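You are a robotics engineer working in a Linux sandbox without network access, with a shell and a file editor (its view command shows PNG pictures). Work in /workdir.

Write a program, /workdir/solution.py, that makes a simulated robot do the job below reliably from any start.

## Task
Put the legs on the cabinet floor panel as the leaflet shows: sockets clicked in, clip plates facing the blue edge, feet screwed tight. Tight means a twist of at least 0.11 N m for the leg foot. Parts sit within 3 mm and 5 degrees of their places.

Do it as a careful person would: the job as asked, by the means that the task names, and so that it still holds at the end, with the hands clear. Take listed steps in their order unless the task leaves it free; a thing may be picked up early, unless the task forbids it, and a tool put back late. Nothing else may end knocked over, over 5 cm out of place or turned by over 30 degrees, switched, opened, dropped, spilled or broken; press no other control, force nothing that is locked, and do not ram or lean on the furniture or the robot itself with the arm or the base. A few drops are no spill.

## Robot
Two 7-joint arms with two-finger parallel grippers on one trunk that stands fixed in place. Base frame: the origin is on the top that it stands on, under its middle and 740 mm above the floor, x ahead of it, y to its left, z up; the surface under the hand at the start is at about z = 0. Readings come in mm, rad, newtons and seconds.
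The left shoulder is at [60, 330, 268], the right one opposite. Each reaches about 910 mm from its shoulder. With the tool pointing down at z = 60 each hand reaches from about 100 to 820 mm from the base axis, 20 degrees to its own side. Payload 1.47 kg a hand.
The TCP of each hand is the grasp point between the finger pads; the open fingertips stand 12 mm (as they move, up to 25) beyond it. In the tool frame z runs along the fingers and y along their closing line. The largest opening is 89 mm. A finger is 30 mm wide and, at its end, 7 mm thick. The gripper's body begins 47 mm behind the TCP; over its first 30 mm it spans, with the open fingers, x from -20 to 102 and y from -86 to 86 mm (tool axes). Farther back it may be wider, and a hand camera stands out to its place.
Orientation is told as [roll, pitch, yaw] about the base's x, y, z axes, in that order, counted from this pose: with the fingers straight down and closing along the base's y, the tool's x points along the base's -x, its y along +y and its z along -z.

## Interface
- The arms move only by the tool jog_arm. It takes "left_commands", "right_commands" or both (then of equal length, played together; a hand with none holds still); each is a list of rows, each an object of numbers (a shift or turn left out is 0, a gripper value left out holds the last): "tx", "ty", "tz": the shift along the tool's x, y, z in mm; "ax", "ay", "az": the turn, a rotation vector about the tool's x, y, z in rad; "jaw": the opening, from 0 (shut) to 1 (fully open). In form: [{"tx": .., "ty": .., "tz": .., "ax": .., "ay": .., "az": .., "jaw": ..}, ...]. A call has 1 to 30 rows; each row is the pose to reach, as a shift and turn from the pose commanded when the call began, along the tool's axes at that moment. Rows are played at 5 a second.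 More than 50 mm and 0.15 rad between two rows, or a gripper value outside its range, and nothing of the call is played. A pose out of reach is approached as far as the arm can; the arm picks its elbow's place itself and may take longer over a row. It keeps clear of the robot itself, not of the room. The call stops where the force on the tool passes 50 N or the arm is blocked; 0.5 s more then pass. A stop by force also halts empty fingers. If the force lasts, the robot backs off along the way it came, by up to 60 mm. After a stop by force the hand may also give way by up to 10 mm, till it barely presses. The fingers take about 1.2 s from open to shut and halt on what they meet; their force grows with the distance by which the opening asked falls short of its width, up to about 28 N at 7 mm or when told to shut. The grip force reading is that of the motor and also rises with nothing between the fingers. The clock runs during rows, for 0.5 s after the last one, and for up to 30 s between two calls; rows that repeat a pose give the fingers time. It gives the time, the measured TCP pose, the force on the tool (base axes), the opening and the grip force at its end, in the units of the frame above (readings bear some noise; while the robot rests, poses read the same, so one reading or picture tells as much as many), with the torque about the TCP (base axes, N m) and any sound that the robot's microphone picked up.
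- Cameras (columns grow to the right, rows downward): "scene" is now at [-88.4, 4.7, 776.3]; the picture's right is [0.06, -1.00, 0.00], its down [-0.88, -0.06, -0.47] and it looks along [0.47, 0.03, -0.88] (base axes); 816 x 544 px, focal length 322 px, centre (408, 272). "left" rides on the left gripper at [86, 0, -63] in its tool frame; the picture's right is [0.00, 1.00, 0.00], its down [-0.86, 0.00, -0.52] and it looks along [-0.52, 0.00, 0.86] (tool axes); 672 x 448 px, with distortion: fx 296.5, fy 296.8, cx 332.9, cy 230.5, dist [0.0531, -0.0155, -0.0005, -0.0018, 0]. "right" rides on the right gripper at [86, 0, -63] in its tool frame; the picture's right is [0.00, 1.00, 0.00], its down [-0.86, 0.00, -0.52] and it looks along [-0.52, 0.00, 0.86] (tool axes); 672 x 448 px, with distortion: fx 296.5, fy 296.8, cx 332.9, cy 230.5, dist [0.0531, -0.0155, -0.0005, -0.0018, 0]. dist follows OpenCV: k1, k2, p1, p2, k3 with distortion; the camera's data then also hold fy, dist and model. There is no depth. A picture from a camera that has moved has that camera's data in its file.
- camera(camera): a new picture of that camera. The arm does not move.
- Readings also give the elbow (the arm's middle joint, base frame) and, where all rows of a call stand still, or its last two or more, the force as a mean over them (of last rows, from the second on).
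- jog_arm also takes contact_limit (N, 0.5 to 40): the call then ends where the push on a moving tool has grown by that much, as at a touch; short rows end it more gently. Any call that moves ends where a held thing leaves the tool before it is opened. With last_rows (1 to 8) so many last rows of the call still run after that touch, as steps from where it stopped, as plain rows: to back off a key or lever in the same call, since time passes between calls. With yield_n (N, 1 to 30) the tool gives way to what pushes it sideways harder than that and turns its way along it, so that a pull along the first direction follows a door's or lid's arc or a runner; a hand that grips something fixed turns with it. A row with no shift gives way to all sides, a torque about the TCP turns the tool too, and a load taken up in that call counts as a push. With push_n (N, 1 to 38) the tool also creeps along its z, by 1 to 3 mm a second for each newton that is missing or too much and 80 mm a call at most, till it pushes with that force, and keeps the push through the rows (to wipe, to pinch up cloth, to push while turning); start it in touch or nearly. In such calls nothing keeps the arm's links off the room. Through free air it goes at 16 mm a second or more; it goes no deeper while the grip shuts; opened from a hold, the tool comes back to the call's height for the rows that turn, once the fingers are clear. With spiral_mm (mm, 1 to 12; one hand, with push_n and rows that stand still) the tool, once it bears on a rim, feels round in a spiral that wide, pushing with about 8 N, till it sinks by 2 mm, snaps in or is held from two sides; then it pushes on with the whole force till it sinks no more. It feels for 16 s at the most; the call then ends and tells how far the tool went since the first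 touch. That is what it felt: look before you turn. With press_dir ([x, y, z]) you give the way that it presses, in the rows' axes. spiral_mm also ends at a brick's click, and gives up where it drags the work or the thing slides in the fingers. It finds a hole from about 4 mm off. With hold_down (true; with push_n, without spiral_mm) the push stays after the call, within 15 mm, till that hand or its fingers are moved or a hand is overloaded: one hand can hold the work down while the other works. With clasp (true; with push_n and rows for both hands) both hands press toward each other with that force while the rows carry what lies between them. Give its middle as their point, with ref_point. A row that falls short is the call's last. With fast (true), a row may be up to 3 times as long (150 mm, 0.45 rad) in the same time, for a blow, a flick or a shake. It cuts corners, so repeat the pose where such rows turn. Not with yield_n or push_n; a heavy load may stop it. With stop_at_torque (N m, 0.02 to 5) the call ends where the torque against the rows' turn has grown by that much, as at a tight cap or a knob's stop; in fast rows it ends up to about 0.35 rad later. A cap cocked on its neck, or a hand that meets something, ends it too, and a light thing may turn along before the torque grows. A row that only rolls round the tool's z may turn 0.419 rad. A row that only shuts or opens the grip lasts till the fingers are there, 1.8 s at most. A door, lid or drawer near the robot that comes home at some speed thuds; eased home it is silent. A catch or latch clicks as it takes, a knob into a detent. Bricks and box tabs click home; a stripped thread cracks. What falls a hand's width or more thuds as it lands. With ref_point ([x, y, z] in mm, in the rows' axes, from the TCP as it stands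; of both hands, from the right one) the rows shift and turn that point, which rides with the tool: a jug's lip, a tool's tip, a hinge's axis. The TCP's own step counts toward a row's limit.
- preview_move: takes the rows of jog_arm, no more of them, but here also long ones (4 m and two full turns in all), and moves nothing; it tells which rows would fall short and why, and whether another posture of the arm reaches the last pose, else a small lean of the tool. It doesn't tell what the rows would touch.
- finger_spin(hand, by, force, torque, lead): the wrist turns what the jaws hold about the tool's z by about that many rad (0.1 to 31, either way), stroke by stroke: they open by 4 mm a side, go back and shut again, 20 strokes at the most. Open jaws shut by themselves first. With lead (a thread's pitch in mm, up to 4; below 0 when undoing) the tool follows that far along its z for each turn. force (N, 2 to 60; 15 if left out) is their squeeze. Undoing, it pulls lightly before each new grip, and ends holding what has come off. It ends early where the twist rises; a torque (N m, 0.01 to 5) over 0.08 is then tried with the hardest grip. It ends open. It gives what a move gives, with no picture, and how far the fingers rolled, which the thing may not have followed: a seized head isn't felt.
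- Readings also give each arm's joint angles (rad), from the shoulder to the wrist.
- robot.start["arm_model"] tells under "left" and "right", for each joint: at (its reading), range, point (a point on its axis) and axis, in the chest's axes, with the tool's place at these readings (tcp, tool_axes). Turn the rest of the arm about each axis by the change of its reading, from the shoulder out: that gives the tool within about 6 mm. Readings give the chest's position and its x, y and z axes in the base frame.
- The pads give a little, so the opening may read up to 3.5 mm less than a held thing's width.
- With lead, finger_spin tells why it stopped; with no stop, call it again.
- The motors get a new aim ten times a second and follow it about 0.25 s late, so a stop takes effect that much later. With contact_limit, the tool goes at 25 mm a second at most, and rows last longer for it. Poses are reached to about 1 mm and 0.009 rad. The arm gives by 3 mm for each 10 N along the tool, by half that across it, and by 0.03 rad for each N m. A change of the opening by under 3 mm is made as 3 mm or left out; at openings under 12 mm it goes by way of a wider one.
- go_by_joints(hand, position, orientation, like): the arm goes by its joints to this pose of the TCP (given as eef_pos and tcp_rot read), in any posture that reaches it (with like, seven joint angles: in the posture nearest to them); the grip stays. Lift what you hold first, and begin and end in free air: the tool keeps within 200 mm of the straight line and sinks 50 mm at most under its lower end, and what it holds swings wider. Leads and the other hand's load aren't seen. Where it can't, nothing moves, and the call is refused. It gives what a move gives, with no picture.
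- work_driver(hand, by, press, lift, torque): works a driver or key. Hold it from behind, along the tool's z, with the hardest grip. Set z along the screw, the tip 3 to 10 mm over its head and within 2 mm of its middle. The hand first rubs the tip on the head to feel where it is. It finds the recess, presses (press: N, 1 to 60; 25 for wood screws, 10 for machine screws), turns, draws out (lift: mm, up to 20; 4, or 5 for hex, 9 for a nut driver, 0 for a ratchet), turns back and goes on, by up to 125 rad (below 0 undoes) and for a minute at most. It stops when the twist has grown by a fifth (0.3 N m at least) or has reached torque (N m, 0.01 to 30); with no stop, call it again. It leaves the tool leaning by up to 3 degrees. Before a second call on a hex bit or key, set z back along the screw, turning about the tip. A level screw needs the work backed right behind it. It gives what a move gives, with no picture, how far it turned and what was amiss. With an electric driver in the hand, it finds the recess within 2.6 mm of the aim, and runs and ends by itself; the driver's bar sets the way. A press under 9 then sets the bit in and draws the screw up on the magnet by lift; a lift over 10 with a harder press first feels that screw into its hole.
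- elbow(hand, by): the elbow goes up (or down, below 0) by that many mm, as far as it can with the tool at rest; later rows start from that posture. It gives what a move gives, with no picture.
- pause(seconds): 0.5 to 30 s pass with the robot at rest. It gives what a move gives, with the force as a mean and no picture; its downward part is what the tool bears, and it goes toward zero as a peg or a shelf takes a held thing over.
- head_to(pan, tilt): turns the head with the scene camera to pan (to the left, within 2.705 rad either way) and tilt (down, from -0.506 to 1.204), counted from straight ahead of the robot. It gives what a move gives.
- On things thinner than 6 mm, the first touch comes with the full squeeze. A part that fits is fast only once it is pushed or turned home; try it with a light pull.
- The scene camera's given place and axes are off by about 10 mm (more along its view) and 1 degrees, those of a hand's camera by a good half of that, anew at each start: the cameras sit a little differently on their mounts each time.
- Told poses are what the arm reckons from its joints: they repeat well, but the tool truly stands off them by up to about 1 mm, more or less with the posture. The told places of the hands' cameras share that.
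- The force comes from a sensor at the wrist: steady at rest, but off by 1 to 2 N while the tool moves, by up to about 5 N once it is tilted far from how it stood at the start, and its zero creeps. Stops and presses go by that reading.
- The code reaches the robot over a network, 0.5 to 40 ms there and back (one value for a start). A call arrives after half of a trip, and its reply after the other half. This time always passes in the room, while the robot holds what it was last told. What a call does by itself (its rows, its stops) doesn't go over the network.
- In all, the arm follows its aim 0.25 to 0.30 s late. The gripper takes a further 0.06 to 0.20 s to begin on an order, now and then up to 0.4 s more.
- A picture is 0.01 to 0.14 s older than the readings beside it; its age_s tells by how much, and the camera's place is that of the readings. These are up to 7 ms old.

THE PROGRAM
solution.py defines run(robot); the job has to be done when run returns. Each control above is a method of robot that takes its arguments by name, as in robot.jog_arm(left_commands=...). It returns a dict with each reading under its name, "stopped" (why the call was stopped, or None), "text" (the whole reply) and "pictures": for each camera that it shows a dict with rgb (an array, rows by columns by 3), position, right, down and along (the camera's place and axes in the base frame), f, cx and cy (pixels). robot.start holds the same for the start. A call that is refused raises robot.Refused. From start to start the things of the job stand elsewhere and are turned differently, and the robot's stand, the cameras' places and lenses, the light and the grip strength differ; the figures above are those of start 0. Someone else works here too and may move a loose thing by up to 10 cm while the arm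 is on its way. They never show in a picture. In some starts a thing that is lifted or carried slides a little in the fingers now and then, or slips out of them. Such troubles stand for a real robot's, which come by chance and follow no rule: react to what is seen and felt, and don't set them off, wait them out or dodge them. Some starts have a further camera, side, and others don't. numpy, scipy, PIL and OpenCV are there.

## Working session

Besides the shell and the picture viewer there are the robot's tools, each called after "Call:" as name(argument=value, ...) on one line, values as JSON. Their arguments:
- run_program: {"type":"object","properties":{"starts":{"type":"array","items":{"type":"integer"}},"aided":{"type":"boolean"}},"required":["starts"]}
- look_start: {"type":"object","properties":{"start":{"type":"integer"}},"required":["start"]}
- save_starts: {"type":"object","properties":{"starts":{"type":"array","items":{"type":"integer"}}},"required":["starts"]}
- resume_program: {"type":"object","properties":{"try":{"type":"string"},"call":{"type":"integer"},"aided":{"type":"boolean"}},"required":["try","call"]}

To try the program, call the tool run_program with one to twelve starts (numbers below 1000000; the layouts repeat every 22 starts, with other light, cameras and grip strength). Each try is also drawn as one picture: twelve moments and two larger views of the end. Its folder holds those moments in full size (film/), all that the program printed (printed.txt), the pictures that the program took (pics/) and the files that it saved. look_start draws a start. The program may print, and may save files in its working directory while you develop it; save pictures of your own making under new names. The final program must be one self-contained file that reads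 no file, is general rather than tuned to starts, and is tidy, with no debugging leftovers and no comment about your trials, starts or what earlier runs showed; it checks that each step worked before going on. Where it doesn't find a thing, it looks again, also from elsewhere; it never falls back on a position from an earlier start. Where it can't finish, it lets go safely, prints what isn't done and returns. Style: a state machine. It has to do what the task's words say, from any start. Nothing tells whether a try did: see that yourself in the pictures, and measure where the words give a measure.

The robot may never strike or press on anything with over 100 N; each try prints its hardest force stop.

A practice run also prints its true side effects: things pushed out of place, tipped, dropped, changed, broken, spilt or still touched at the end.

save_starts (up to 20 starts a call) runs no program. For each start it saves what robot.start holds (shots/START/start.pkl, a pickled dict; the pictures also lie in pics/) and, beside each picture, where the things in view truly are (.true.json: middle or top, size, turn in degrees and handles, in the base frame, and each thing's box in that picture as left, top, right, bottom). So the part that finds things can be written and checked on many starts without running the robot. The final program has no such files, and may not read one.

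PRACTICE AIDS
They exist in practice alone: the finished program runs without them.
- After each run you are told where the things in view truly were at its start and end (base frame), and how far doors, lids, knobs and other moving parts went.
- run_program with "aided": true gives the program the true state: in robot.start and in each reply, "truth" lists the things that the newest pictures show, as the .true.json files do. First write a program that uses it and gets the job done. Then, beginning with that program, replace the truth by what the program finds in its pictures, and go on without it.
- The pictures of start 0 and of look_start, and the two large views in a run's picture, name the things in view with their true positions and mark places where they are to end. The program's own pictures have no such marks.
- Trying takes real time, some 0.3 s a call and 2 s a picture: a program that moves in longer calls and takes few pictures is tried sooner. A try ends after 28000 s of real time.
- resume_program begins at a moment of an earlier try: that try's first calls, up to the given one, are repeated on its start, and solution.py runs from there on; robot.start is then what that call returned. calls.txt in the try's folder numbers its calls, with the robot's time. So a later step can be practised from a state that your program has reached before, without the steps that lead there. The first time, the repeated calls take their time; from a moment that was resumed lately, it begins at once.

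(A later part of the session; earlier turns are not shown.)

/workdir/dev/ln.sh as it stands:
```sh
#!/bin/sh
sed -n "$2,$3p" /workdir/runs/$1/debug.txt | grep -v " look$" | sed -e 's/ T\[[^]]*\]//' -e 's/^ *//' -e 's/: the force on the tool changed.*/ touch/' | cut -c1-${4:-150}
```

Call:
run_program(starts=[209,214,216,203,212,211,200,204,205,206,207,213])

```text
start 209: the program ran to its end; ended at 2074 s after 1240 calls; force stops 0; side effects: none; picture: runs/040_start209/film.png
truly, at the start (base frame, mm): cabinet leg middle [383.0, 615.0, 52.0], turned 101.0 degrees; toe kick clip middle [165.0, 398.0, 10.0], turned 128.0 degrees; cabinet leg middle [324.0, -237.0, 52.0], turned -45.0 degrees; toe kick clip middle [55.0, -132.0, 10.0], turned 94.0 degrees; cabinet leg middle [182.0, 552.0, 52.0], turned 80.0 degrees; cabinet leg middle [53.0, -204.0, 52.0], turned -85.0 degrees; leg socket middle [292.0, 568.0, 18.0], turned -23.0 degrees; leg foot middle [53.0, 228.0, 19.0], turned -119.0 degrees; leg socket middle [231.0, -320.0, 18.0], turned -106.0 degrees; leg foot middle [144.0, -68.0, 19.0], turned -55.0 degrees; leg socket middle [540.0, 462.0, 18.0], turned -110.0 degrees; leg foot middle [72.0, 432.0, 19.0], turned 33.0 degrees; leg socket middle [240.0, -168.0, 18.0], turned -82.0 degrees; leg foot middle [411.0, -185.0, 19.0], turned -70.0 degrees; leaflet middle [525.0, 131.0, 133.0], turned -93.0 degrees
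truly, at the end (base frame, mm): cabinet leg middle [175.0, 30.0, 78.0], turned 96.0 degrees; toe kick clip middle [168.0, 311.0, 53.0], turned -91.0 degrees; cabinet leg middle [345.0, 30.0, 78.0], turned 69.0 degrees; toe kick clip middle [168.0, 30.0, 53.0], turned -89.0 degrees; cabinet leg middle [345.0, 310.0, 78.0], turned -113.0 degrees; cabinet leg middle [175.0, 310.0, 78.0], turned 166.0 degrees; leg socket middle [345.0, 310.0, 26.0], turned 159.0 degrees; leg foot middle [175.0, 30.0, 125.0], turned 90.0 degrees; leg socket middle [175.0, 310.0, 26.0], turned -103.0 degrees; leg foot middle [345.0, 310.0, 125.0], turned -87.0 degrees; leg socket middle [345.0, 30.0, 26.0], turned -109.0 degrees; leg foot middle [345.0, 30.0, 125.0], turned -72.0 degrees; leg socket middle [175.0, 30.0, 26.0], turned -83.0 degrees; leg foot middle [175.0, 310.0, 125.0], turned 46.0 degrees
Setback: the socket slipped out of the fingers
Setback: the leg slipped out of the fingers
Setback: the left arm did not arrive: stopped in row 3 (left hand): the force on the tool changed by as much as was asked; the commanded pose now lies on the row's line, as far along as the tool got
Setback: the left arm did not arrive: stopped in row 3 (left hand): the force on the tool changed by as much as was asked; the commanded pose now lies on the row's line, as far along as the tool got
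Setback: the fingers met something on their way to the clip
All parts are fitted.

start 214: the program ran to its end; ended at 1666 s after 943 calls; force stops 0; side effects: none; picture: runs/040_start214/film.png
truly, at the start (base frame, mm): cabinet leg middle [364.0, 602.0, 52.0], turned 92.0 degrees; toe kick clip middle [107.0, 199.0, 10.0], turned 8.0 degrees; cabinet leg middle [386.0, -118.0, 52.0], turned 149.0 degrees; toe kick clip middle [244.0, -111.0, 10.0], turned -70.0 degrees; cabinet leg middle [202.0, 339.0, 52.0], turned 4.0 degrees; cabinet leg middle [209.0, -406.0, 52.0], turned 96.0 degrees; leg socket middle [185.0, 626.0, 18.0], turned 114.0 degrees; leg socket middle [374.0, -409.0, 18.0], turned -33.0 degrees; leg foot middle [99.0, -205.0, 19.0], turned 137.0 degrees; leg socket middle [109.0, 438.0, 18.0], turned 40.0 degrees; leg foot middle [495.0, 400.0, 19.0], turned -1.0 degrees; leg socket middle [469.0, -222.0, 18.0], turned -23.0 degrees; leg foot middle [312.0, -258.0, 19.0], turned 116.0 degrees; leaflet middle [579.0, 74.0, 133.0], turned -90.0 degrees
truly, at the end (base frame, mm): cabinet leg middle [225.0, 260.0, 78.0], turned 112.0 degrees; toe kick clip middle [219.0, 260.0, 53.0], turned -89.0 degrees; cabinet leg middle [395.0, 260.0, 78.0], turned 114.0 degrees; toe kick clip middle [219.0, -20.0, 53.0], turned -89.0 degrees; cabinet leg middle [225.0, -20.0, 78.0], turned -25.0 degrees; cabinet leg middle [395.0, -20.0, 78.0], turned -125.0 degrees; leg socket middle [225.0, 260.0, 26.0], turned 24.0 degrees; leg foot middle [225.0, 260.0, 125.0], turned 37.0 degrees; leg socket middle [395.0, -20.0, 26.0], turned 56.0 degrees; leg foot middle [395.0, -20.0, 125.0], turned -148.0 degrees; leg socket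 middle [395.0, 260.0, 26.0], turned 116.0 degrees; leg foot middle [395.0, 260.0, 125.0], turned -123.0 degrees; leg socket middle [225.0, -20.0, 26.0], turned 67.0 degrees; leg foot middle [225.0, -20.0, 125.0], turned -126.0 degrees
Setback: go_by_joints was refused: it found no way there; nothing moved
All parts are fitted.

start 216: the program ran to its end; ended at 1669 s after 1013 calls; force stops 0; side effects: none; picture: runs/040_start216/film.png
truly, at the start (base frame, mm): cabinet leg middle [305.0, 485.0, 52.0], turned 33.0 degrees; toe kick clip middle [229.0, 412.0, 10.0], turned 2.0 degrees; cabinet leg middle [166.0, -310.0, 52.0], turned 117.0 degrees; toe kick clip middle [471.0, -240.0, 10.0], turned 35.0 degrees; cabinet leg middle [320.0, 382.0, 52.0], turned 165.0 degrees; cabinet leg middle [29.0, -112.0, 52.0], turned 73.0 degrees; leg socket middle [44.0, 224.0, 18.0], turned -169.0 degrees; leg socket middle [225.0, -145.0, 18.0], turned 78.0 degrees; leg foot middle [319.0, -382.0, 19.0], turned 176.0 degrees; leg socket middle [-15.0, 447.0, 18.0], turned 24.0 degrees; leg foot middle [441.0, 383.0, 19.0], turned 94.0 degrees; leg socket middle [130.0, -177.0, 18.0], turned 52.0 degrees; leg foot middle [-23.0, -228.0, 19.0], turned -156.0 degrees; leaflet middle [507.0, 80.0, 133.0], turned -90.0 degrees
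truly, at the end (base frame, mm): cabinet leg middle [175.0, 260.0, 78.0], turned -33.0 degrees; toe kick clip middle [169.0, 260.0, 53.0], turned -89.0 degrees; cabinet leg middle [345.0, -20.0, 78.0], turned -146.0 degrees; toe kick clip middle [168.0, -20.0, 53.0], turned -90.0 degrees; cabinet leg middle [345.0, 260.0, 78.0], turned 69.0 degrees; cabinet leg middle [175.0, -20.0, 78.0], turned -91.0 degrees; leg socket middle [345.0, 260.0, 26.0], turned -109.0 degrees; leg foot middle [175.0, -20.0, 125.0], turned -29.0 degrees; leg socket middle [175.0, -20.0, 26.0], turned 91.0 degrees; leg foot middle [175.0, 260.0, 125.0], turned 84.0 degrees; leg socket middle [345.0, -20.0, 26.0], turned 125.0 degrees; leg foot middle [345.0, 260.0, 125.0], turned -28.0 degrees; leg socket middle [175.0, 260.0, 26.0], turned -31.0 degrees; leg foot middle [345.0, -20.0, 125.0], turned 160.0 degrees
truly, parts that move: jack handle turns from 0 (shut) to 40 (open) degrees: -0 at the start, -0 to -0 on the way, -0 at the end
Setback: the socket slipped out of the fingers
Setback: the clip slipped out of the fingers
All parts are fitted.

start 203: the program ran to its end; ended at 1426 s after 780 calls; force stops 0; side effects: none; picture: runs/040_start203/film.png
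truly, at the start (base frame, mm): cabinet leg middle [195.0, 339.0, 52.0], turned 54.0 degrees; cabinet leg middle [478.0, -230.0, 52.0], turned -157.0 degrees; toe kick clip middle [167.0, -157.0, 10.0], turned 79.0 degrees; cabinet leg middle [367.0, 521.0, 52.0], turned 100.0 degrees; cabinet leg middle [482.0, -305.0, 52.0], turned 124.0 degrees; leg socket middle [90.0, 68.0, 18.0], turned -177.0 degrees; leg foot middle [433.0, 438.0, 19.0], turned 43.0 degrees; leg socket middle [284.0, -183.0, 18.0], turned 139.0 degrees; leg foot middle [266.0, -393.0, 19.0], turned 99.0 degrees; leg socket middle [548.0, 434.0, 18.0], turned 153.0 degrees; leg foot middle [276.0, 418.0, 19.0], turned -46.0 degrees; leg socket middle [383.0, -177.0, 18.0], turned 150.0 degrees; leg foot middle [603.0, -178.0, 19.0], turned 133.0 degrees; leaflet middle [574.0, 128.0, 133.0], turned -87.0 degrees
truly, at the end (base frame, mm): cabinet leg middle [395.0, -20.0, 78.0], turned 91.0 degrees; toe kick clip middle [219.0, 259.0, 53.0], turned -80.0 degrees; cabinet leg middle [395.0, 260.0, 78.0], turned 152.0 degrees; toe kick clip middle [219.0, -20.0, 53.0], turned -90.0 degrees; cabinet leg middle [225.0, 260.0, 78.0], turned 137.0 degrees; cabinet leg middle [225.0, -20.0, 78.0], turned 148.0 degrees; leg socket middle [395.0, -20.0, 26.0], turned -87.0 degrees; leg foot middle [395.0, 260.0, 125.0], turned -93.0 degrees; leg socket middle [225.0, 260.0, 26.0], turned 49.0 degrees; leg foot middle [225.0, -20.0, 125.0], turned 172.0 degrees; leg socket middle [395.0, 260.0, 26.0], turned 64.0 degrees; leg foot middle [225.0, 260.0, 125.0], turned -123.0 degrees; leg socket middle [225.0, -20.0, 26.0], turned 150.0 degrees; leg foot middle [395.0, -20.0, 125.0], turned -139.0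 degrees
Setback: go_by_joints was refused: it found no way there; nothing moved
Not done: clip 1

start 212: the program ran to its end; ended at 1642 s after 903 calls; force stops 0; side effects: none; picture: runs/040_start212/film.png
truly, at the start (base frame, mm): toe kick clip middle [71.0, 216.0, 10.0], turned -94.0 degrees; cabinet leg middle [69.0, -180.0, 52.0], turned 35.0 degrees; toe kick clip middle [124.0, -71.0, 10.0], turned -103.0 degrees; cabinet leg middle [476.0, 481.0, 52.0], turned -159.0 degrees; cabinet leg middle [295.0, -411.0, 52.0], turned 110.0 degrees; leg socket middle [269.0, -140.0, 18.0], turned -60.0 degrees; leg foot middle [386.0, -299.0, 19.0], turned -16.0 degrees; leg socket middle [307.0, 543.0, 18.0], turned -2.0 degrees; leg foot middle [410.0, 377.0, 19.0], turned 150.0 degrees; leg socket middle [435.0, -165.0, 18.0], turned -37.0 degrees; leg foot middle [186.0, -325.0, 19.0], turned 126.0 degrees; leaflet middle [562.0, 131.0, 133.0], turned -90.0 degrees
truly, at the end (base frame, mm): cabinet leg middle [395.0, -20.0, 78.0], turned 69.0 degrees; toe kick clip middle [219.0, 260.0, 53.0], turned -89.0 degrees; cabinet leg middle [395.0, 260.0, 78.0], turned 89.0 degrees; toe kick clip middle [219.0, -20.0, 53.0], turned -90.0 degrees; cabinet leg middle [225.0, 260.0, 78.0], turned 148.0 degrees; cabinet leg middle [225.0, -20.0, 78.0], turned 141.0 degrees; leg socket middle [395.0, -20.0, 26.0], turned 71.0 degrees; leg foot middle [395.0, 260.0, 125.0], turned 45.0 degrees; leg socket middle [225.0, 260.0, 26.0], turned -30.0 degrees; leg foot middle [225.0, -20.0, 125.0], turned 79.0 degrees; leg socket middle [395.0, 260.0, 26.0], turned -179.0 degrees; leg foot middle [225.0, 260.0, 125.0], turned 89.0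 degrees; leg socket middle [225.0, -20.0, 26.0], turned -38.0 degrees; leg foot middle [395.0, -20.0, 125.0], turned 1.0 degrees
Setback: the leg slipped out of the fingers
Setback: the leg slipped out of the fingers
All parts are fitted.

start 211: the program ran to its end; ended at 1672 s after 1007 calls; force stops 0; side effects: none; picture: runs/040_start211/film.png
truly, at the start (base frame, mm): cabinet leg middle [154.0, 169.0, 52.0], turned 47.0 degrees; toe kick clip middle [72.0, 194.0, 10.0], turned 161.0 degrees; cabinet leg middle [739.0, -106.0, 52.0], turned 106.0 degrees; toe kick clip middle [541.0, -460.0, 10.0], turned -64.0 degrees; cabinet leg middle [209.0, 125.0, 52.0], turned -176.0 degrees; cabinet leg middle [696.0, -298.0, 52.0], turned -148.0 degrees; leg socket middle [129.0, 24.0, 18.0], turned -1.0 degrees; leg foot middle [-40.0, -94.0, 19.0], turned 46.0 degrees; leg socket middle [483.0, -321.0, 18.0], turned 149.0 degrees; leg foot middle [450.0, -415.0, 19.0], turned -131.0 degrees; leg socket middle [47.0, 81.0, 18.0], turned -47.0 degrees; leg foot middle [95.0, -194.0, 19.0], turned 150.0 degrees; leg socket middle [635.0, -238.0, 18.0], turned 56.0 degrees; leg foot middle [574.0, -565.0, 19.0], turned -65.0 degrees; leaflet middle [524.0, 56.0, 133.0], turned -42.0 degrees
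truly, at the end (base frame, mm): cabinet leg middle [308.0, 39.0, 78.0], turned 9.0 degrees; toe kick clip middle [381.0, -284.0, 53.0], turned -47.0 degrees; cabinet leg middle [506.0, -159.0, 78.0], turned -48.0 degrees; toe kick clip middle [183.0, -86.0, 53.0], turned -47.0 degrees; cabinet leg middle [187.0, -81.0, 78.0], turned 87.0 degrees; cabinet leg middle [385.0, -279.0, 78.0], turned -70.0 degrees; leg socket middle [506.0, -159.0, 26.0], turned 134.0 degrees; leg foot middle [385.0, -279.0, 125.0], turned -102.0 degrees; leg socket middle [308.0, 39.0, 26.0], turned -169.0 degrees; leg foot middle [187.0, -81.0, 125.0], turned -133.0 degrees; leg socket middle [187.0, -81.0, 26.0], turned -92.0 degrees; leg foot middle [506.0, -159.0, 125.0], turned -177.0 degrees; leg socket middle [385.0, -279.0, 26.0], turned 112.0 degrees; leg foot middle [308.0, 39.0, 125.0], turned -106.0 degrees
Setback: the socket did not go in
Setback: the leg slipped out of the fingers
All parts are fitted.

start 200: the program ran to its end; ended at 1606 s after 941 calls; force stops 0; side effects: none; picture: runs/040_start200/film.png
truly, at the start (base frame, mm): cabinet leg middle [345.0, 343.0, 52.0], turned 61.0 degrees; toe kick clip middle [81.0, 164.0, 10.0], turned 157.0 degrees; cabinet leg middle [526.0, -429.0, 52.0], turned 163.0 degrees; toe kick clip middle [130.0, -52.0, 10.0], turned -134.0 degrees; cabinet leg middle [470.0, 431.0, 52.0], turned -172.0 degrees; cabinet leg middle [418.0, -321.0, 52.0], turned -75.0 degrees; leg socket middle [340.0, 435.0, 18.0], turned -13.0 degrees; leg foot middle [427.0, 358.0, 19.0], turned 7.0 degrees; leg socket middle [522.0, -332.0, 18.0], turned -152.0 degrees; leg foot middle [245.0, -376.0, 19.0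], turned 176.0 degrees; leg socket middle [571.0, 327.0, 18.0], turned 61.0 degrees; leg foot middle [210.0, 313.0, 19.0], turned 118.0 degrees; leg socket middle [383.0, -236.0, 18.0], turned 180.0 degrees; leg foot middle [198.0, -257.0, 19.0], turned -56.0 degrees; leaflet middle [558.0, 1.0, 133.0], turned -91.0 degrees
truly, at the end (base frame, mm): cabinet leg middle [225.0, 160.0, 78.0], turned -31.0 degrees; toe kick clip middle [218.0, 160.0, 53.0], turned -90.0 degrees; cabinet leg middle [395.0, -120.0, 78.0], turned -62.0 degrees; toe kick clip middle [218.0, -120.0, 53.0], turned -91.0 degrees; cabinet leg middle [395.0, 160.0, 78.0], turned 75.0 degrees; cabinet leg middle [225.0, -120.0, 78.0], turned -2.0 degrees; leg socket middle [395.0, 160.0, 26.0], turned 167.0 degrees; leg foot middle [225.0, 160.0, 125.0], turned -40.0 degrees; leg socket middle [395.0, -120.0, 26.0], turned -62.0 degrees; leg foot middle [225.0, -120.0, 125.0], turned -95.0 degrees; leg socket middle [225.0, 160.0, 26.0], turned -29.0 degrees; leg foot middle [395.0, 160.0, 125.0], turned -4.0 degrees; leg socket middle [225.0, -120.0, 26.0], turned -90.0 degrees; leg foot middle [395.0, -120.0, 125.0], turned 3.0 degrees
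All parts are fitted.

start 204: the program ran to its end; ended at 1616 s after 891 calls; force stops 0; side effects: none; picture: runs/040_start204/film.png
truly, at the start (base frame, mm): cabinet leg middle [372.0, 326.0, 52.0], turned -124.0 degrees; toe kick clip middle [142.0, 255.0, 10.0], turned 71.0 degrees; cabinet leg middle [323.0, -265.0, 52.0], turned 77.0 degrees; toe kick clip middle [250.0, -363.0, 10.0], turned -88.0 degrees; cabinet leg middle [570.0, 281.0, 52.0], turned -157.0 degrees; cabinet leg middle [530.0, -510.0, 52.0], turned -51.0 degrees; leg socket middle [483.0, 258.0, 18.0], turned -148.0 degrees; leg foot middle [367.0, 455.0, 19.0], turned 71.0 degrees; leg socket middle [419.0, -377.0, 18.0], turned 164.0 degrees; leg foot middle [290.0, -471.0, 19.0], turned -77.0 degrees; leg socket middle [97.0, 106.0, 18.0], turned 136.0 degrees; leg foot middle [270.0, 191.0, 19.0], turned -149.0 degrees; leg socket middle [384.0, -556.0, 18.0], turned -132.0 degrees; leg foot middle [248.0, -287.0, 19.0], turned -19.0 degrees; leaflet middle [614.0, -41.0, 133.0], turned -87.0 degrees
truly, at the end (base frame, mm): cabinet leg middle [275.0, 110.0, 78.0], turned 162.0 degrees; toe kick clip middle [268.0, 109.0, 53.0], turned -88.0 degrees; cabinet leg middle [445.0, 110.0, 78.0], turned 30.0 degrees; toe kick clip middle [269.0, -170.0, 53.0], turned -90.0 degrees; cabinet leg middle [275.0, -170.0, 78.0], turned 136.0 degrees; cabinet leg middle [445.0, -170.0, 78.0], turned 41.0 degrees; leg socket middle [445.0, 110.0, 26.0], turned 122.0 degrees; leg foot middle [445.0, 110.0, 125.0], turned -65.0 degrees; leg socket middle [275.0, 110.0, 26.0], turned 164.0 degrees; leg foot middle [445.0, -170.0, 125.0], turned 71.0 degrees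; leg socket middle [445.0, -170.0, 26.0], turned 133.0 degrees; leg foot middle [275.0, -170.0, 125.0], turned -61.0 degrees; leg socket middle [275.0, -170.0, 26.0], turned -42.0 degrees; leg foot middle [275.0, 110.0, 125.0], turned -3.0 degrees
Setback: the leg slipped out of the fingers
All parts are fitted.

start 205: the program ran to its end; ended at 1636 s after 916 calls; force stops 0; side effects: none; picture: runs/040_start205/film.png
truly, at the start (base frame, mm): cabinet leg middle [520.0, 398.0, 52.0], turned -94.0 degrees; toe kick clip middle [637.0, 418.0, 10.0], turned 129.0 degrees; cabinet leg middle [455.0, -351.0, 52.0], turned 34.0 degrees; toe kick clip middle [79.0, -231.0, 10.0], turned 143.0 degrees; cabinet leg middle [416.0, 450.0, 52.0], turned -150.0 degrees; cabinet leg middle [614.0, -319.0, 52.0], turned 69.0 degrees; leg socket middle [190.0, 275.0, 18.0], turned 7.0 degrees; leg foot middle [98.0, 34.0, 19.0], turned -85.0 degrees; leg socket middle [303.0, -182.0, 18.0], turned -36.0 degrees; leg foot middle [204.0, -248.0, 19.0], turned 25.0 degrees; leg socket middle [329.0, 571.0, 18.0], turned -139.0 degrees; leg foot middle [322.0, 452.0, 19.0], turned 143.0 degrees; leg socket middle [514.0, -182.0, 18.0], turned -20.0 degrees; leg foot middle [343.0, -293.0, 19.0], turned 52.0 degrees; leaflet middle [615.0, 88.0, 133.0], turned -92.0 degrees
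truly, at the end (base frame, mm): cabinet leg middle [275.0, 210.0, 78.0], turned -141.0 degrees; toe kick clip middle [269.0, 210.0, 53.0], turned -90.0 degrees; cabinet leg middle [445.0, -70.0, 78.0], turned 143.0 degrees; toe kick clip middle [269.0, -70.0, 53.0], turned -92.0 degrees; cabinet leg middle [445.0, 210.0, 78.0], turned 80.0 degrees; cabinet leg middle [275.0, -70.0, 78.0], turned 158.0 degrees; leg socket middle [445.0, 210.0, 26.0], turned -98.0 degrees; leg foot middle [275.0, -70.0, 125.0], turned -57.0 degrees; leg socket middle [445.0, -70.0, 26.0], turned 55.0 degrees; leg foot middle [445.0, 210.0, 125.0], turned -98.0 degrees; leg socket middle [275.0, 210.0, 26.0], turned 131.0 degrees; leg foot middle [275.0, 210.0, 125.0], turned 71.0 degrees; leg socket middle [275.0, -70.0, 26.0], turned 70.0 degrees; leg foot middle [445.0, -70.0, 125.0], turned 157.0 degrees
Setback: the fingers met something on their way to the clip
All parts are fitted.

start 206: the program ran to its end; ended at 1660 s after 930 calls; force stops 0; side effects: none; picture: runs/040_start206/film.png
truly, at the start (base frame, mm): cabinet leg middle [578.0, 497.0, 52.0], turned 105.0 degrees; toe kick clip middle [258.0, 510.0, 10.0], turned -5.0 degrees; cabinet leg middle [531.0, -253.0, 52.0], turned 169.0 degrees; toe kick clip middle [214.0, -371.0, 10.0], turned -179.0 degrees; cabinet leg middle [419.0, 309.0, 52.0], turned 97.0 degrees; cabinet leg middle [618.0, -209.0, 52.0], turned -121.0 degrees; leg socket middle [425.0, 498.0, 18.0], turned 24.0 degrees; leg foot middle [190.0, 113.0, 19.0], turned -111.0 degrees; leg foot middle [212.0, -284.0, 19.0], turned 100.0 degrees; leg socket middle [322.0, 352.0, 18.0], turned -91.0 degrees; leg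 foot middle [221.0, 315.0, 19.0], turned -105.0 degrees; leg socket middle [301.0, -270.0, 18.0], turned -64.0 degrees; leg foot middle [502.0, -385.0, 19.0], turned -111.0 degrees; leaflet middle [612.0, 50.0, 133.0], turned -88.0 degrees
truly, at the end (base frame, mm): cabinet leg middle [275.0, 210.0, 78.0], turned -3.0 degrees; toe kick clip middle [269.0, 210.0, 53.0], turned -91.0 degrees; cabinet leg middle [275.0, -70.0, 78.0], turned -157.0 degrees; toe kick clip middle [268.0, -70.0, 53.0], turned -91.0 degrees; cabinet leg middle [445.0, 210.0, 78.0], turned 23.0 degrees; cabinet leg middle [445.0, -70.0, 78.0], turned -98.0 degrees; leg socket middle [445.0, 210.0, 26.0], turned -66.0 degrees; leg foot middle [445.0, -70.0, 125.0], turned -2.0 degrees; leg socket middle [445.0, -70.0, 26.0], turned 174.0 degrees; leg foot middle [445.0, 210.0, 125.0], turned -22.0 degrees; leg socket middle [275.0, 210.0, 26.0], turned 179.0 degrees; leg foot middle [275.0, 210.0, 125.0], turned 118.0 degrees; leg socket middle [275.0, -70.0, 26.0], turned 25.0 degrees; leg foot middle [275.0, -70.0, 125.0], turned -53.0 degrees
truly, parts that move: jack handle turns from 0 (shut) to 40 (open) degrees: -0 at the start, -0 to -0 on the way, -0 at the end
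Setback: the leg slipped out of the fingers
Setback: the leg slipped out of the fingers
All parts are fitted.

start 207: the program ran to its end; ended at 1650 s after 914 calls; force stops 0; side effects: none; picture: runs/040_start207/film.png
truly, at the start (base frame, mm): cabinet leg middle [198.0, 393.0, 52.0], turned -123.0 degrees; toe kick clip middle [33.0, 100.0, 10.0], turned 111.0 degrees; cabinet leg middle [351.0, -199.0, 53.0], turned 75.0 degrees; toe kick clip middle [243.0, -236.0, 10.0], turned 66.0 degrees; cabinet leg middle [251.0, 252.0, 52.0], turned 171.0 degrees; cabinet leg middle [365.0, -457.0, 52.0], turned -69.0 degrees; leg socket middle [406.0, 269.0, 18.0], turned -64.0 degrees; leg foot middle [242.0, 484.0, 19.0], turned -122.0 degrees; leg foot middle [11.0, -175.0, 19.0], turned -79.0 degrees; leg socket middle [505.0, 492.0, 18.0], turned 138.0 degrees; leg foot middle [67.0, 197.0, 19.0], turned -131.0 degrees; leg socket middle [453.0, -301.0, 18.0], turned -110.0 degrees; leg foot middle [372.0, -346.0, 19.0], turned 91.0 degrees; leaflet middle [570.0, 19.0, 133.0], turned -87.0 degrees
truly, at the end (base frame, mm): cabinet leg middle [395.0, 160.0, 78.0], turned 96.0 degrees; toe kick clip middle [219.0, -120.0, 53.0], turned -92.0 degrees; cabinet leg middle [225.0, 160.0, 78.0], turned 47.0 degrees; toe kick clip middle [219.0, 160.0, 53.0], turned -90.0 degrees; cabinet leg middle [225.0, -120.0, 78.0], turned 157.0 degrees; cabinet leg middle [395.0, -120.0, 78.0], turned 25.0 degrees; leg socket middle [395.0, -120.0, 26.0], turned -64.0 degrees; leg foot middle [225.0, 160.0, 125.0], turned 146.0 degrees; leg socket middle [395.0, 160.0, 26.0], turned 8.0 degrees; leg foot middle [395.0, -120.0, 125.0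], turned 130.0 degrees; leg socket middle [225.0, 160.0, 26.0], turned 49.0 degrees; leg foot middle [395.0, 160.0, 125.0], turned -104.0 degrees; leg socket middle [225.0, -120.0, 26.0], turned -21.0 degrees; leg foot middle [225.0, -120.0, 125.0], turned 149.0 degrees
All parts are fitted.

start 213: the program ran to its end; ended at 1419 s after 812 calls; force stops 0; side effects: none; picture: runs/040_start213/film.png
truly, at the start (base frame, mm): cabinet leg middle [542.0, 438.0, 52.0], turned 61.0 degrees; toe kick clip middle [161.0, 235.0, 10.0], turned -54.0 degrees; cabinet leg middle [455.0, -250.0, 52.0], turned -13.0 degrees; toe kick clip middle [354.0, -286.0, 10.0], turned -77.0 degrees; cabinet leg middle [380.0, 318.0, 52.0], turned -7.0 degrees; cabinet leg middle [147.0, -227.0, 52.0], turned -98.0 degrees; leg socket middle [113.0, 61.0, 18.0], turned 20.0 degrees; leg foot middle [391.0, 423.0, 19.0], turned 29.0 degrees; leg socket middle [514.0, -509.0, 18.0], turned -60.0 degrees; leg foot middle [260.0, -442.0, 19.0], turned 170.0 degrees; leg socket middle [384.0, 229.0, 18.0], turned 63.0 degrees; leg foot middle [548.0, 261.0, 19.0], turned 143.0 degrees; leg socket middle [466.0, -371.0, 18.0], turned 34.0 degrees; leg foot middle [217.0, -329.0, 19.0], turned 68.0 degrees; leaflet middle [618.0, -98.0, 133.0], turned -92.0 degrees
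truly, at the end (base frame, mm): cabinet leg middle [275.0, 110.0, 78.0], turned 18.0 degrees; toe kick clip middle [268.0, 110.0, 53.0], turned -90.0 degrees; cabinet leg middle [275.0, -170.0, 78.0], turned 32.0 degrees; toe kick clip middle [269.0, -170.0, 53.0], turned -91.0 degrees; cabinet leg middle [445.0, 110.0, 78.0], turned -151.0 degrees; cabinet leg middle [445.0, -170.0, 78.0], turned -29.0 degrees; leg socket middle [275.0, 110.0, 26.0], turned -70.0 degrees; leg foot middle [445.0, 110.0, 125.0], turned -108.0 degrees; leg socket middle [445.0, 110.0, 26.0], turned 121.0 degrees; leg foot middle [275.0, -170.0, 125.0], turned -118.0 degrees; leg socket middle [445.0, -170.0, 26.0], turned 153.0 degrees; leg foot middle [275.0, 110.0, 125.0], turned 96.0 degrees; leg socket middle [275.0, -170.0, 26.0], turned 124.0 degrees; leg foot middle [445.0, -170.0, 125.0], turned -158.0 degrees
All parts are fitted.
```

```bash
cd /workdir/dev; n=$(grep -n "== review" ../runs/040_start203/debug.txt | head -1 | cut -d: -f1); ./ln.sh 040_start203 $n 2000 190; grep -n "fitted clip" ../runs/040_start203/debug.txt; grep -n "Setback" ../runs/040_start209/debug.txt ../runs/040_start211/debug.txt ../runs/040_start205/debug.txt ../runs/040_start214/debug.txt | cut -c1-120
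```

```text
== review cpu58
756 t1414 r jog1  [394.1 -18.9 239.3] [-0.7 0.0 -12.9] F[-0.2 -0.1 -0.3] op88.8  
757 t1418 r go_  [293.4 -465.0 350.3] [0.1 0.1 150.0] F[0.0 -0.4 0.2] op88.8  
758 t1420 l jog1  [293.3 465.0 350.2] [0.2 0.1 -150.1] F[0.0 0.3 -0.3] op88.8  
759 t1422 l go_  [225.4 223.8 188.2] [-0.2 -15.3 90.0] F[0.2 -0.0 0.0] op88.8  
== check cpu59
panel [-0.04, -0.03, 0.0] 0.03
fitted clip 0 s0.69 off [-0.8, -0.1, -1.1] [0.0, -0.2, 10.0]
== trim cpu59
== regrip cpu60
== finish cpu60
761 t1423 l jog1  [225.5 223.6 188.7] [-0.2 -15.1 90.2] F[0.2 0.1 0.1] op88.8  
762 t1426 l go_  [293.6 465.3 350.3] [0.1 -0.2 -149.7] F[0.1 0.2 0.1] op88.8  
PRINT Not done: clip 1
435:  fitted clip 1 s0.59 off [-0.8, -0.3, 1.5] [-0.0, -0.2, 1.1]
531:  fitted clip 0 s0.66 off [0.1, -0.2, -0.3] [0.0, 0.1, 0.6]
974:  fitted clip 0 s0.69 off [-0.8, -0.1, -1.1] [0.0, -0.2, 10.0]
../runs/040_start209/debug.txt:148:PRINT Setback: the socket slipped out of the fingers
../runs/040_start209/debug.txt:368:PRINT Setback: the leg slipped out of the fingers
../runs/040_start209/debug.txt:476:PRINT Setback: the left arm did not arrive: stopped in row 3 (left hand): the force o
../runs/040_start209/debug.txt:488:PRINT Setback: the left arm did not arrive: stopped in row 3 (left hand): the force o
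../runs/040_start209/debug.txt:583:PRINT Setback: the fingers met something on their way to the clip
../runs/040_start211/debug.txt:153:PRINT Setback: the socket did not go in
../runs/040_start211/debug.txt:370:PRINT Setback: the leg slipped out of the fingers
../runs/040_start205/debug.txt:468:PRINT Setback: the fingers met something on their way to the clip
../runs/040_start214/debug.txt:543:PRINT Setback: go_by_joints was refused: it found no way there; nothing moved
```

```bash
cd /workdir; ls; wc -l src/*.py; cat build.sh; ls dev | tr '\n' ' '
```

```text
__pycache__
build.sh
dev
pics
runs
shots
solution.py
src
src_v26
src_v28
src_v29
src_v32
src_v38
start0
view
   153 src/a_head.py
   132 src/b_things.py
   129 src/c_view.py
   127 src/d_panel.py
   201 src/e_find.py
   162 src/f_room.py
   117 src/g_body.py
   307 src/h_arm.py
   357 src/i_plan.py
   562 src/j_job.py
  2247 total
#!/bin/sh
cd /workdir; cat src/*.py > solution.py; [ "$1" = final ] || cat dev/debug.py >> solution.py; python3 -m py_compile solution.py && wc -l solution.py
a.txt b.txt base.py cal.pkl cal0.npy cam.py data.py debug.py e30.py ed.py kin.py ln.sh maps.py mk.sh mont.py prevF.pkl rv.py sheet.py st.sh sv.py t1.py t10.py t100.py t101.py t102.py t103.py t11.py t12.py t13.py t14.py t15.py t16.py t17.py t18.py t19.py t2.py t20.py t3.py t30.py t31.py t32.py t33.py t34.py t35.py t36.py t4.py t40.py t41.py t42.py t43.py t44.py t45.py t46.py t47.py t5.py t50.py t51.py t52.py t53.py t54.py t55.py t56.py t57.py t58.py t59.py t6.py t60.py t61.py t62.py t63.py t64.py t65.py t66.py t67.py t68.py t69.py t7.py t70.py t71.py t72.py t73.py t74.py t75.py t76.py t77.py t78.py t79.py t8.py t80.py t81.py t82.py t83.py t84.py t85.py t86.py t87.py t88.py t89.py t9.py t90.py t91.py t92.py t93.py t94.py t95.py t96.py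 t97.py t98.py t99.py tags.pkl truth.py world.pkl x1.py x30.py x40.py x41.py x42.py x43.py x44.py x45.py 
```

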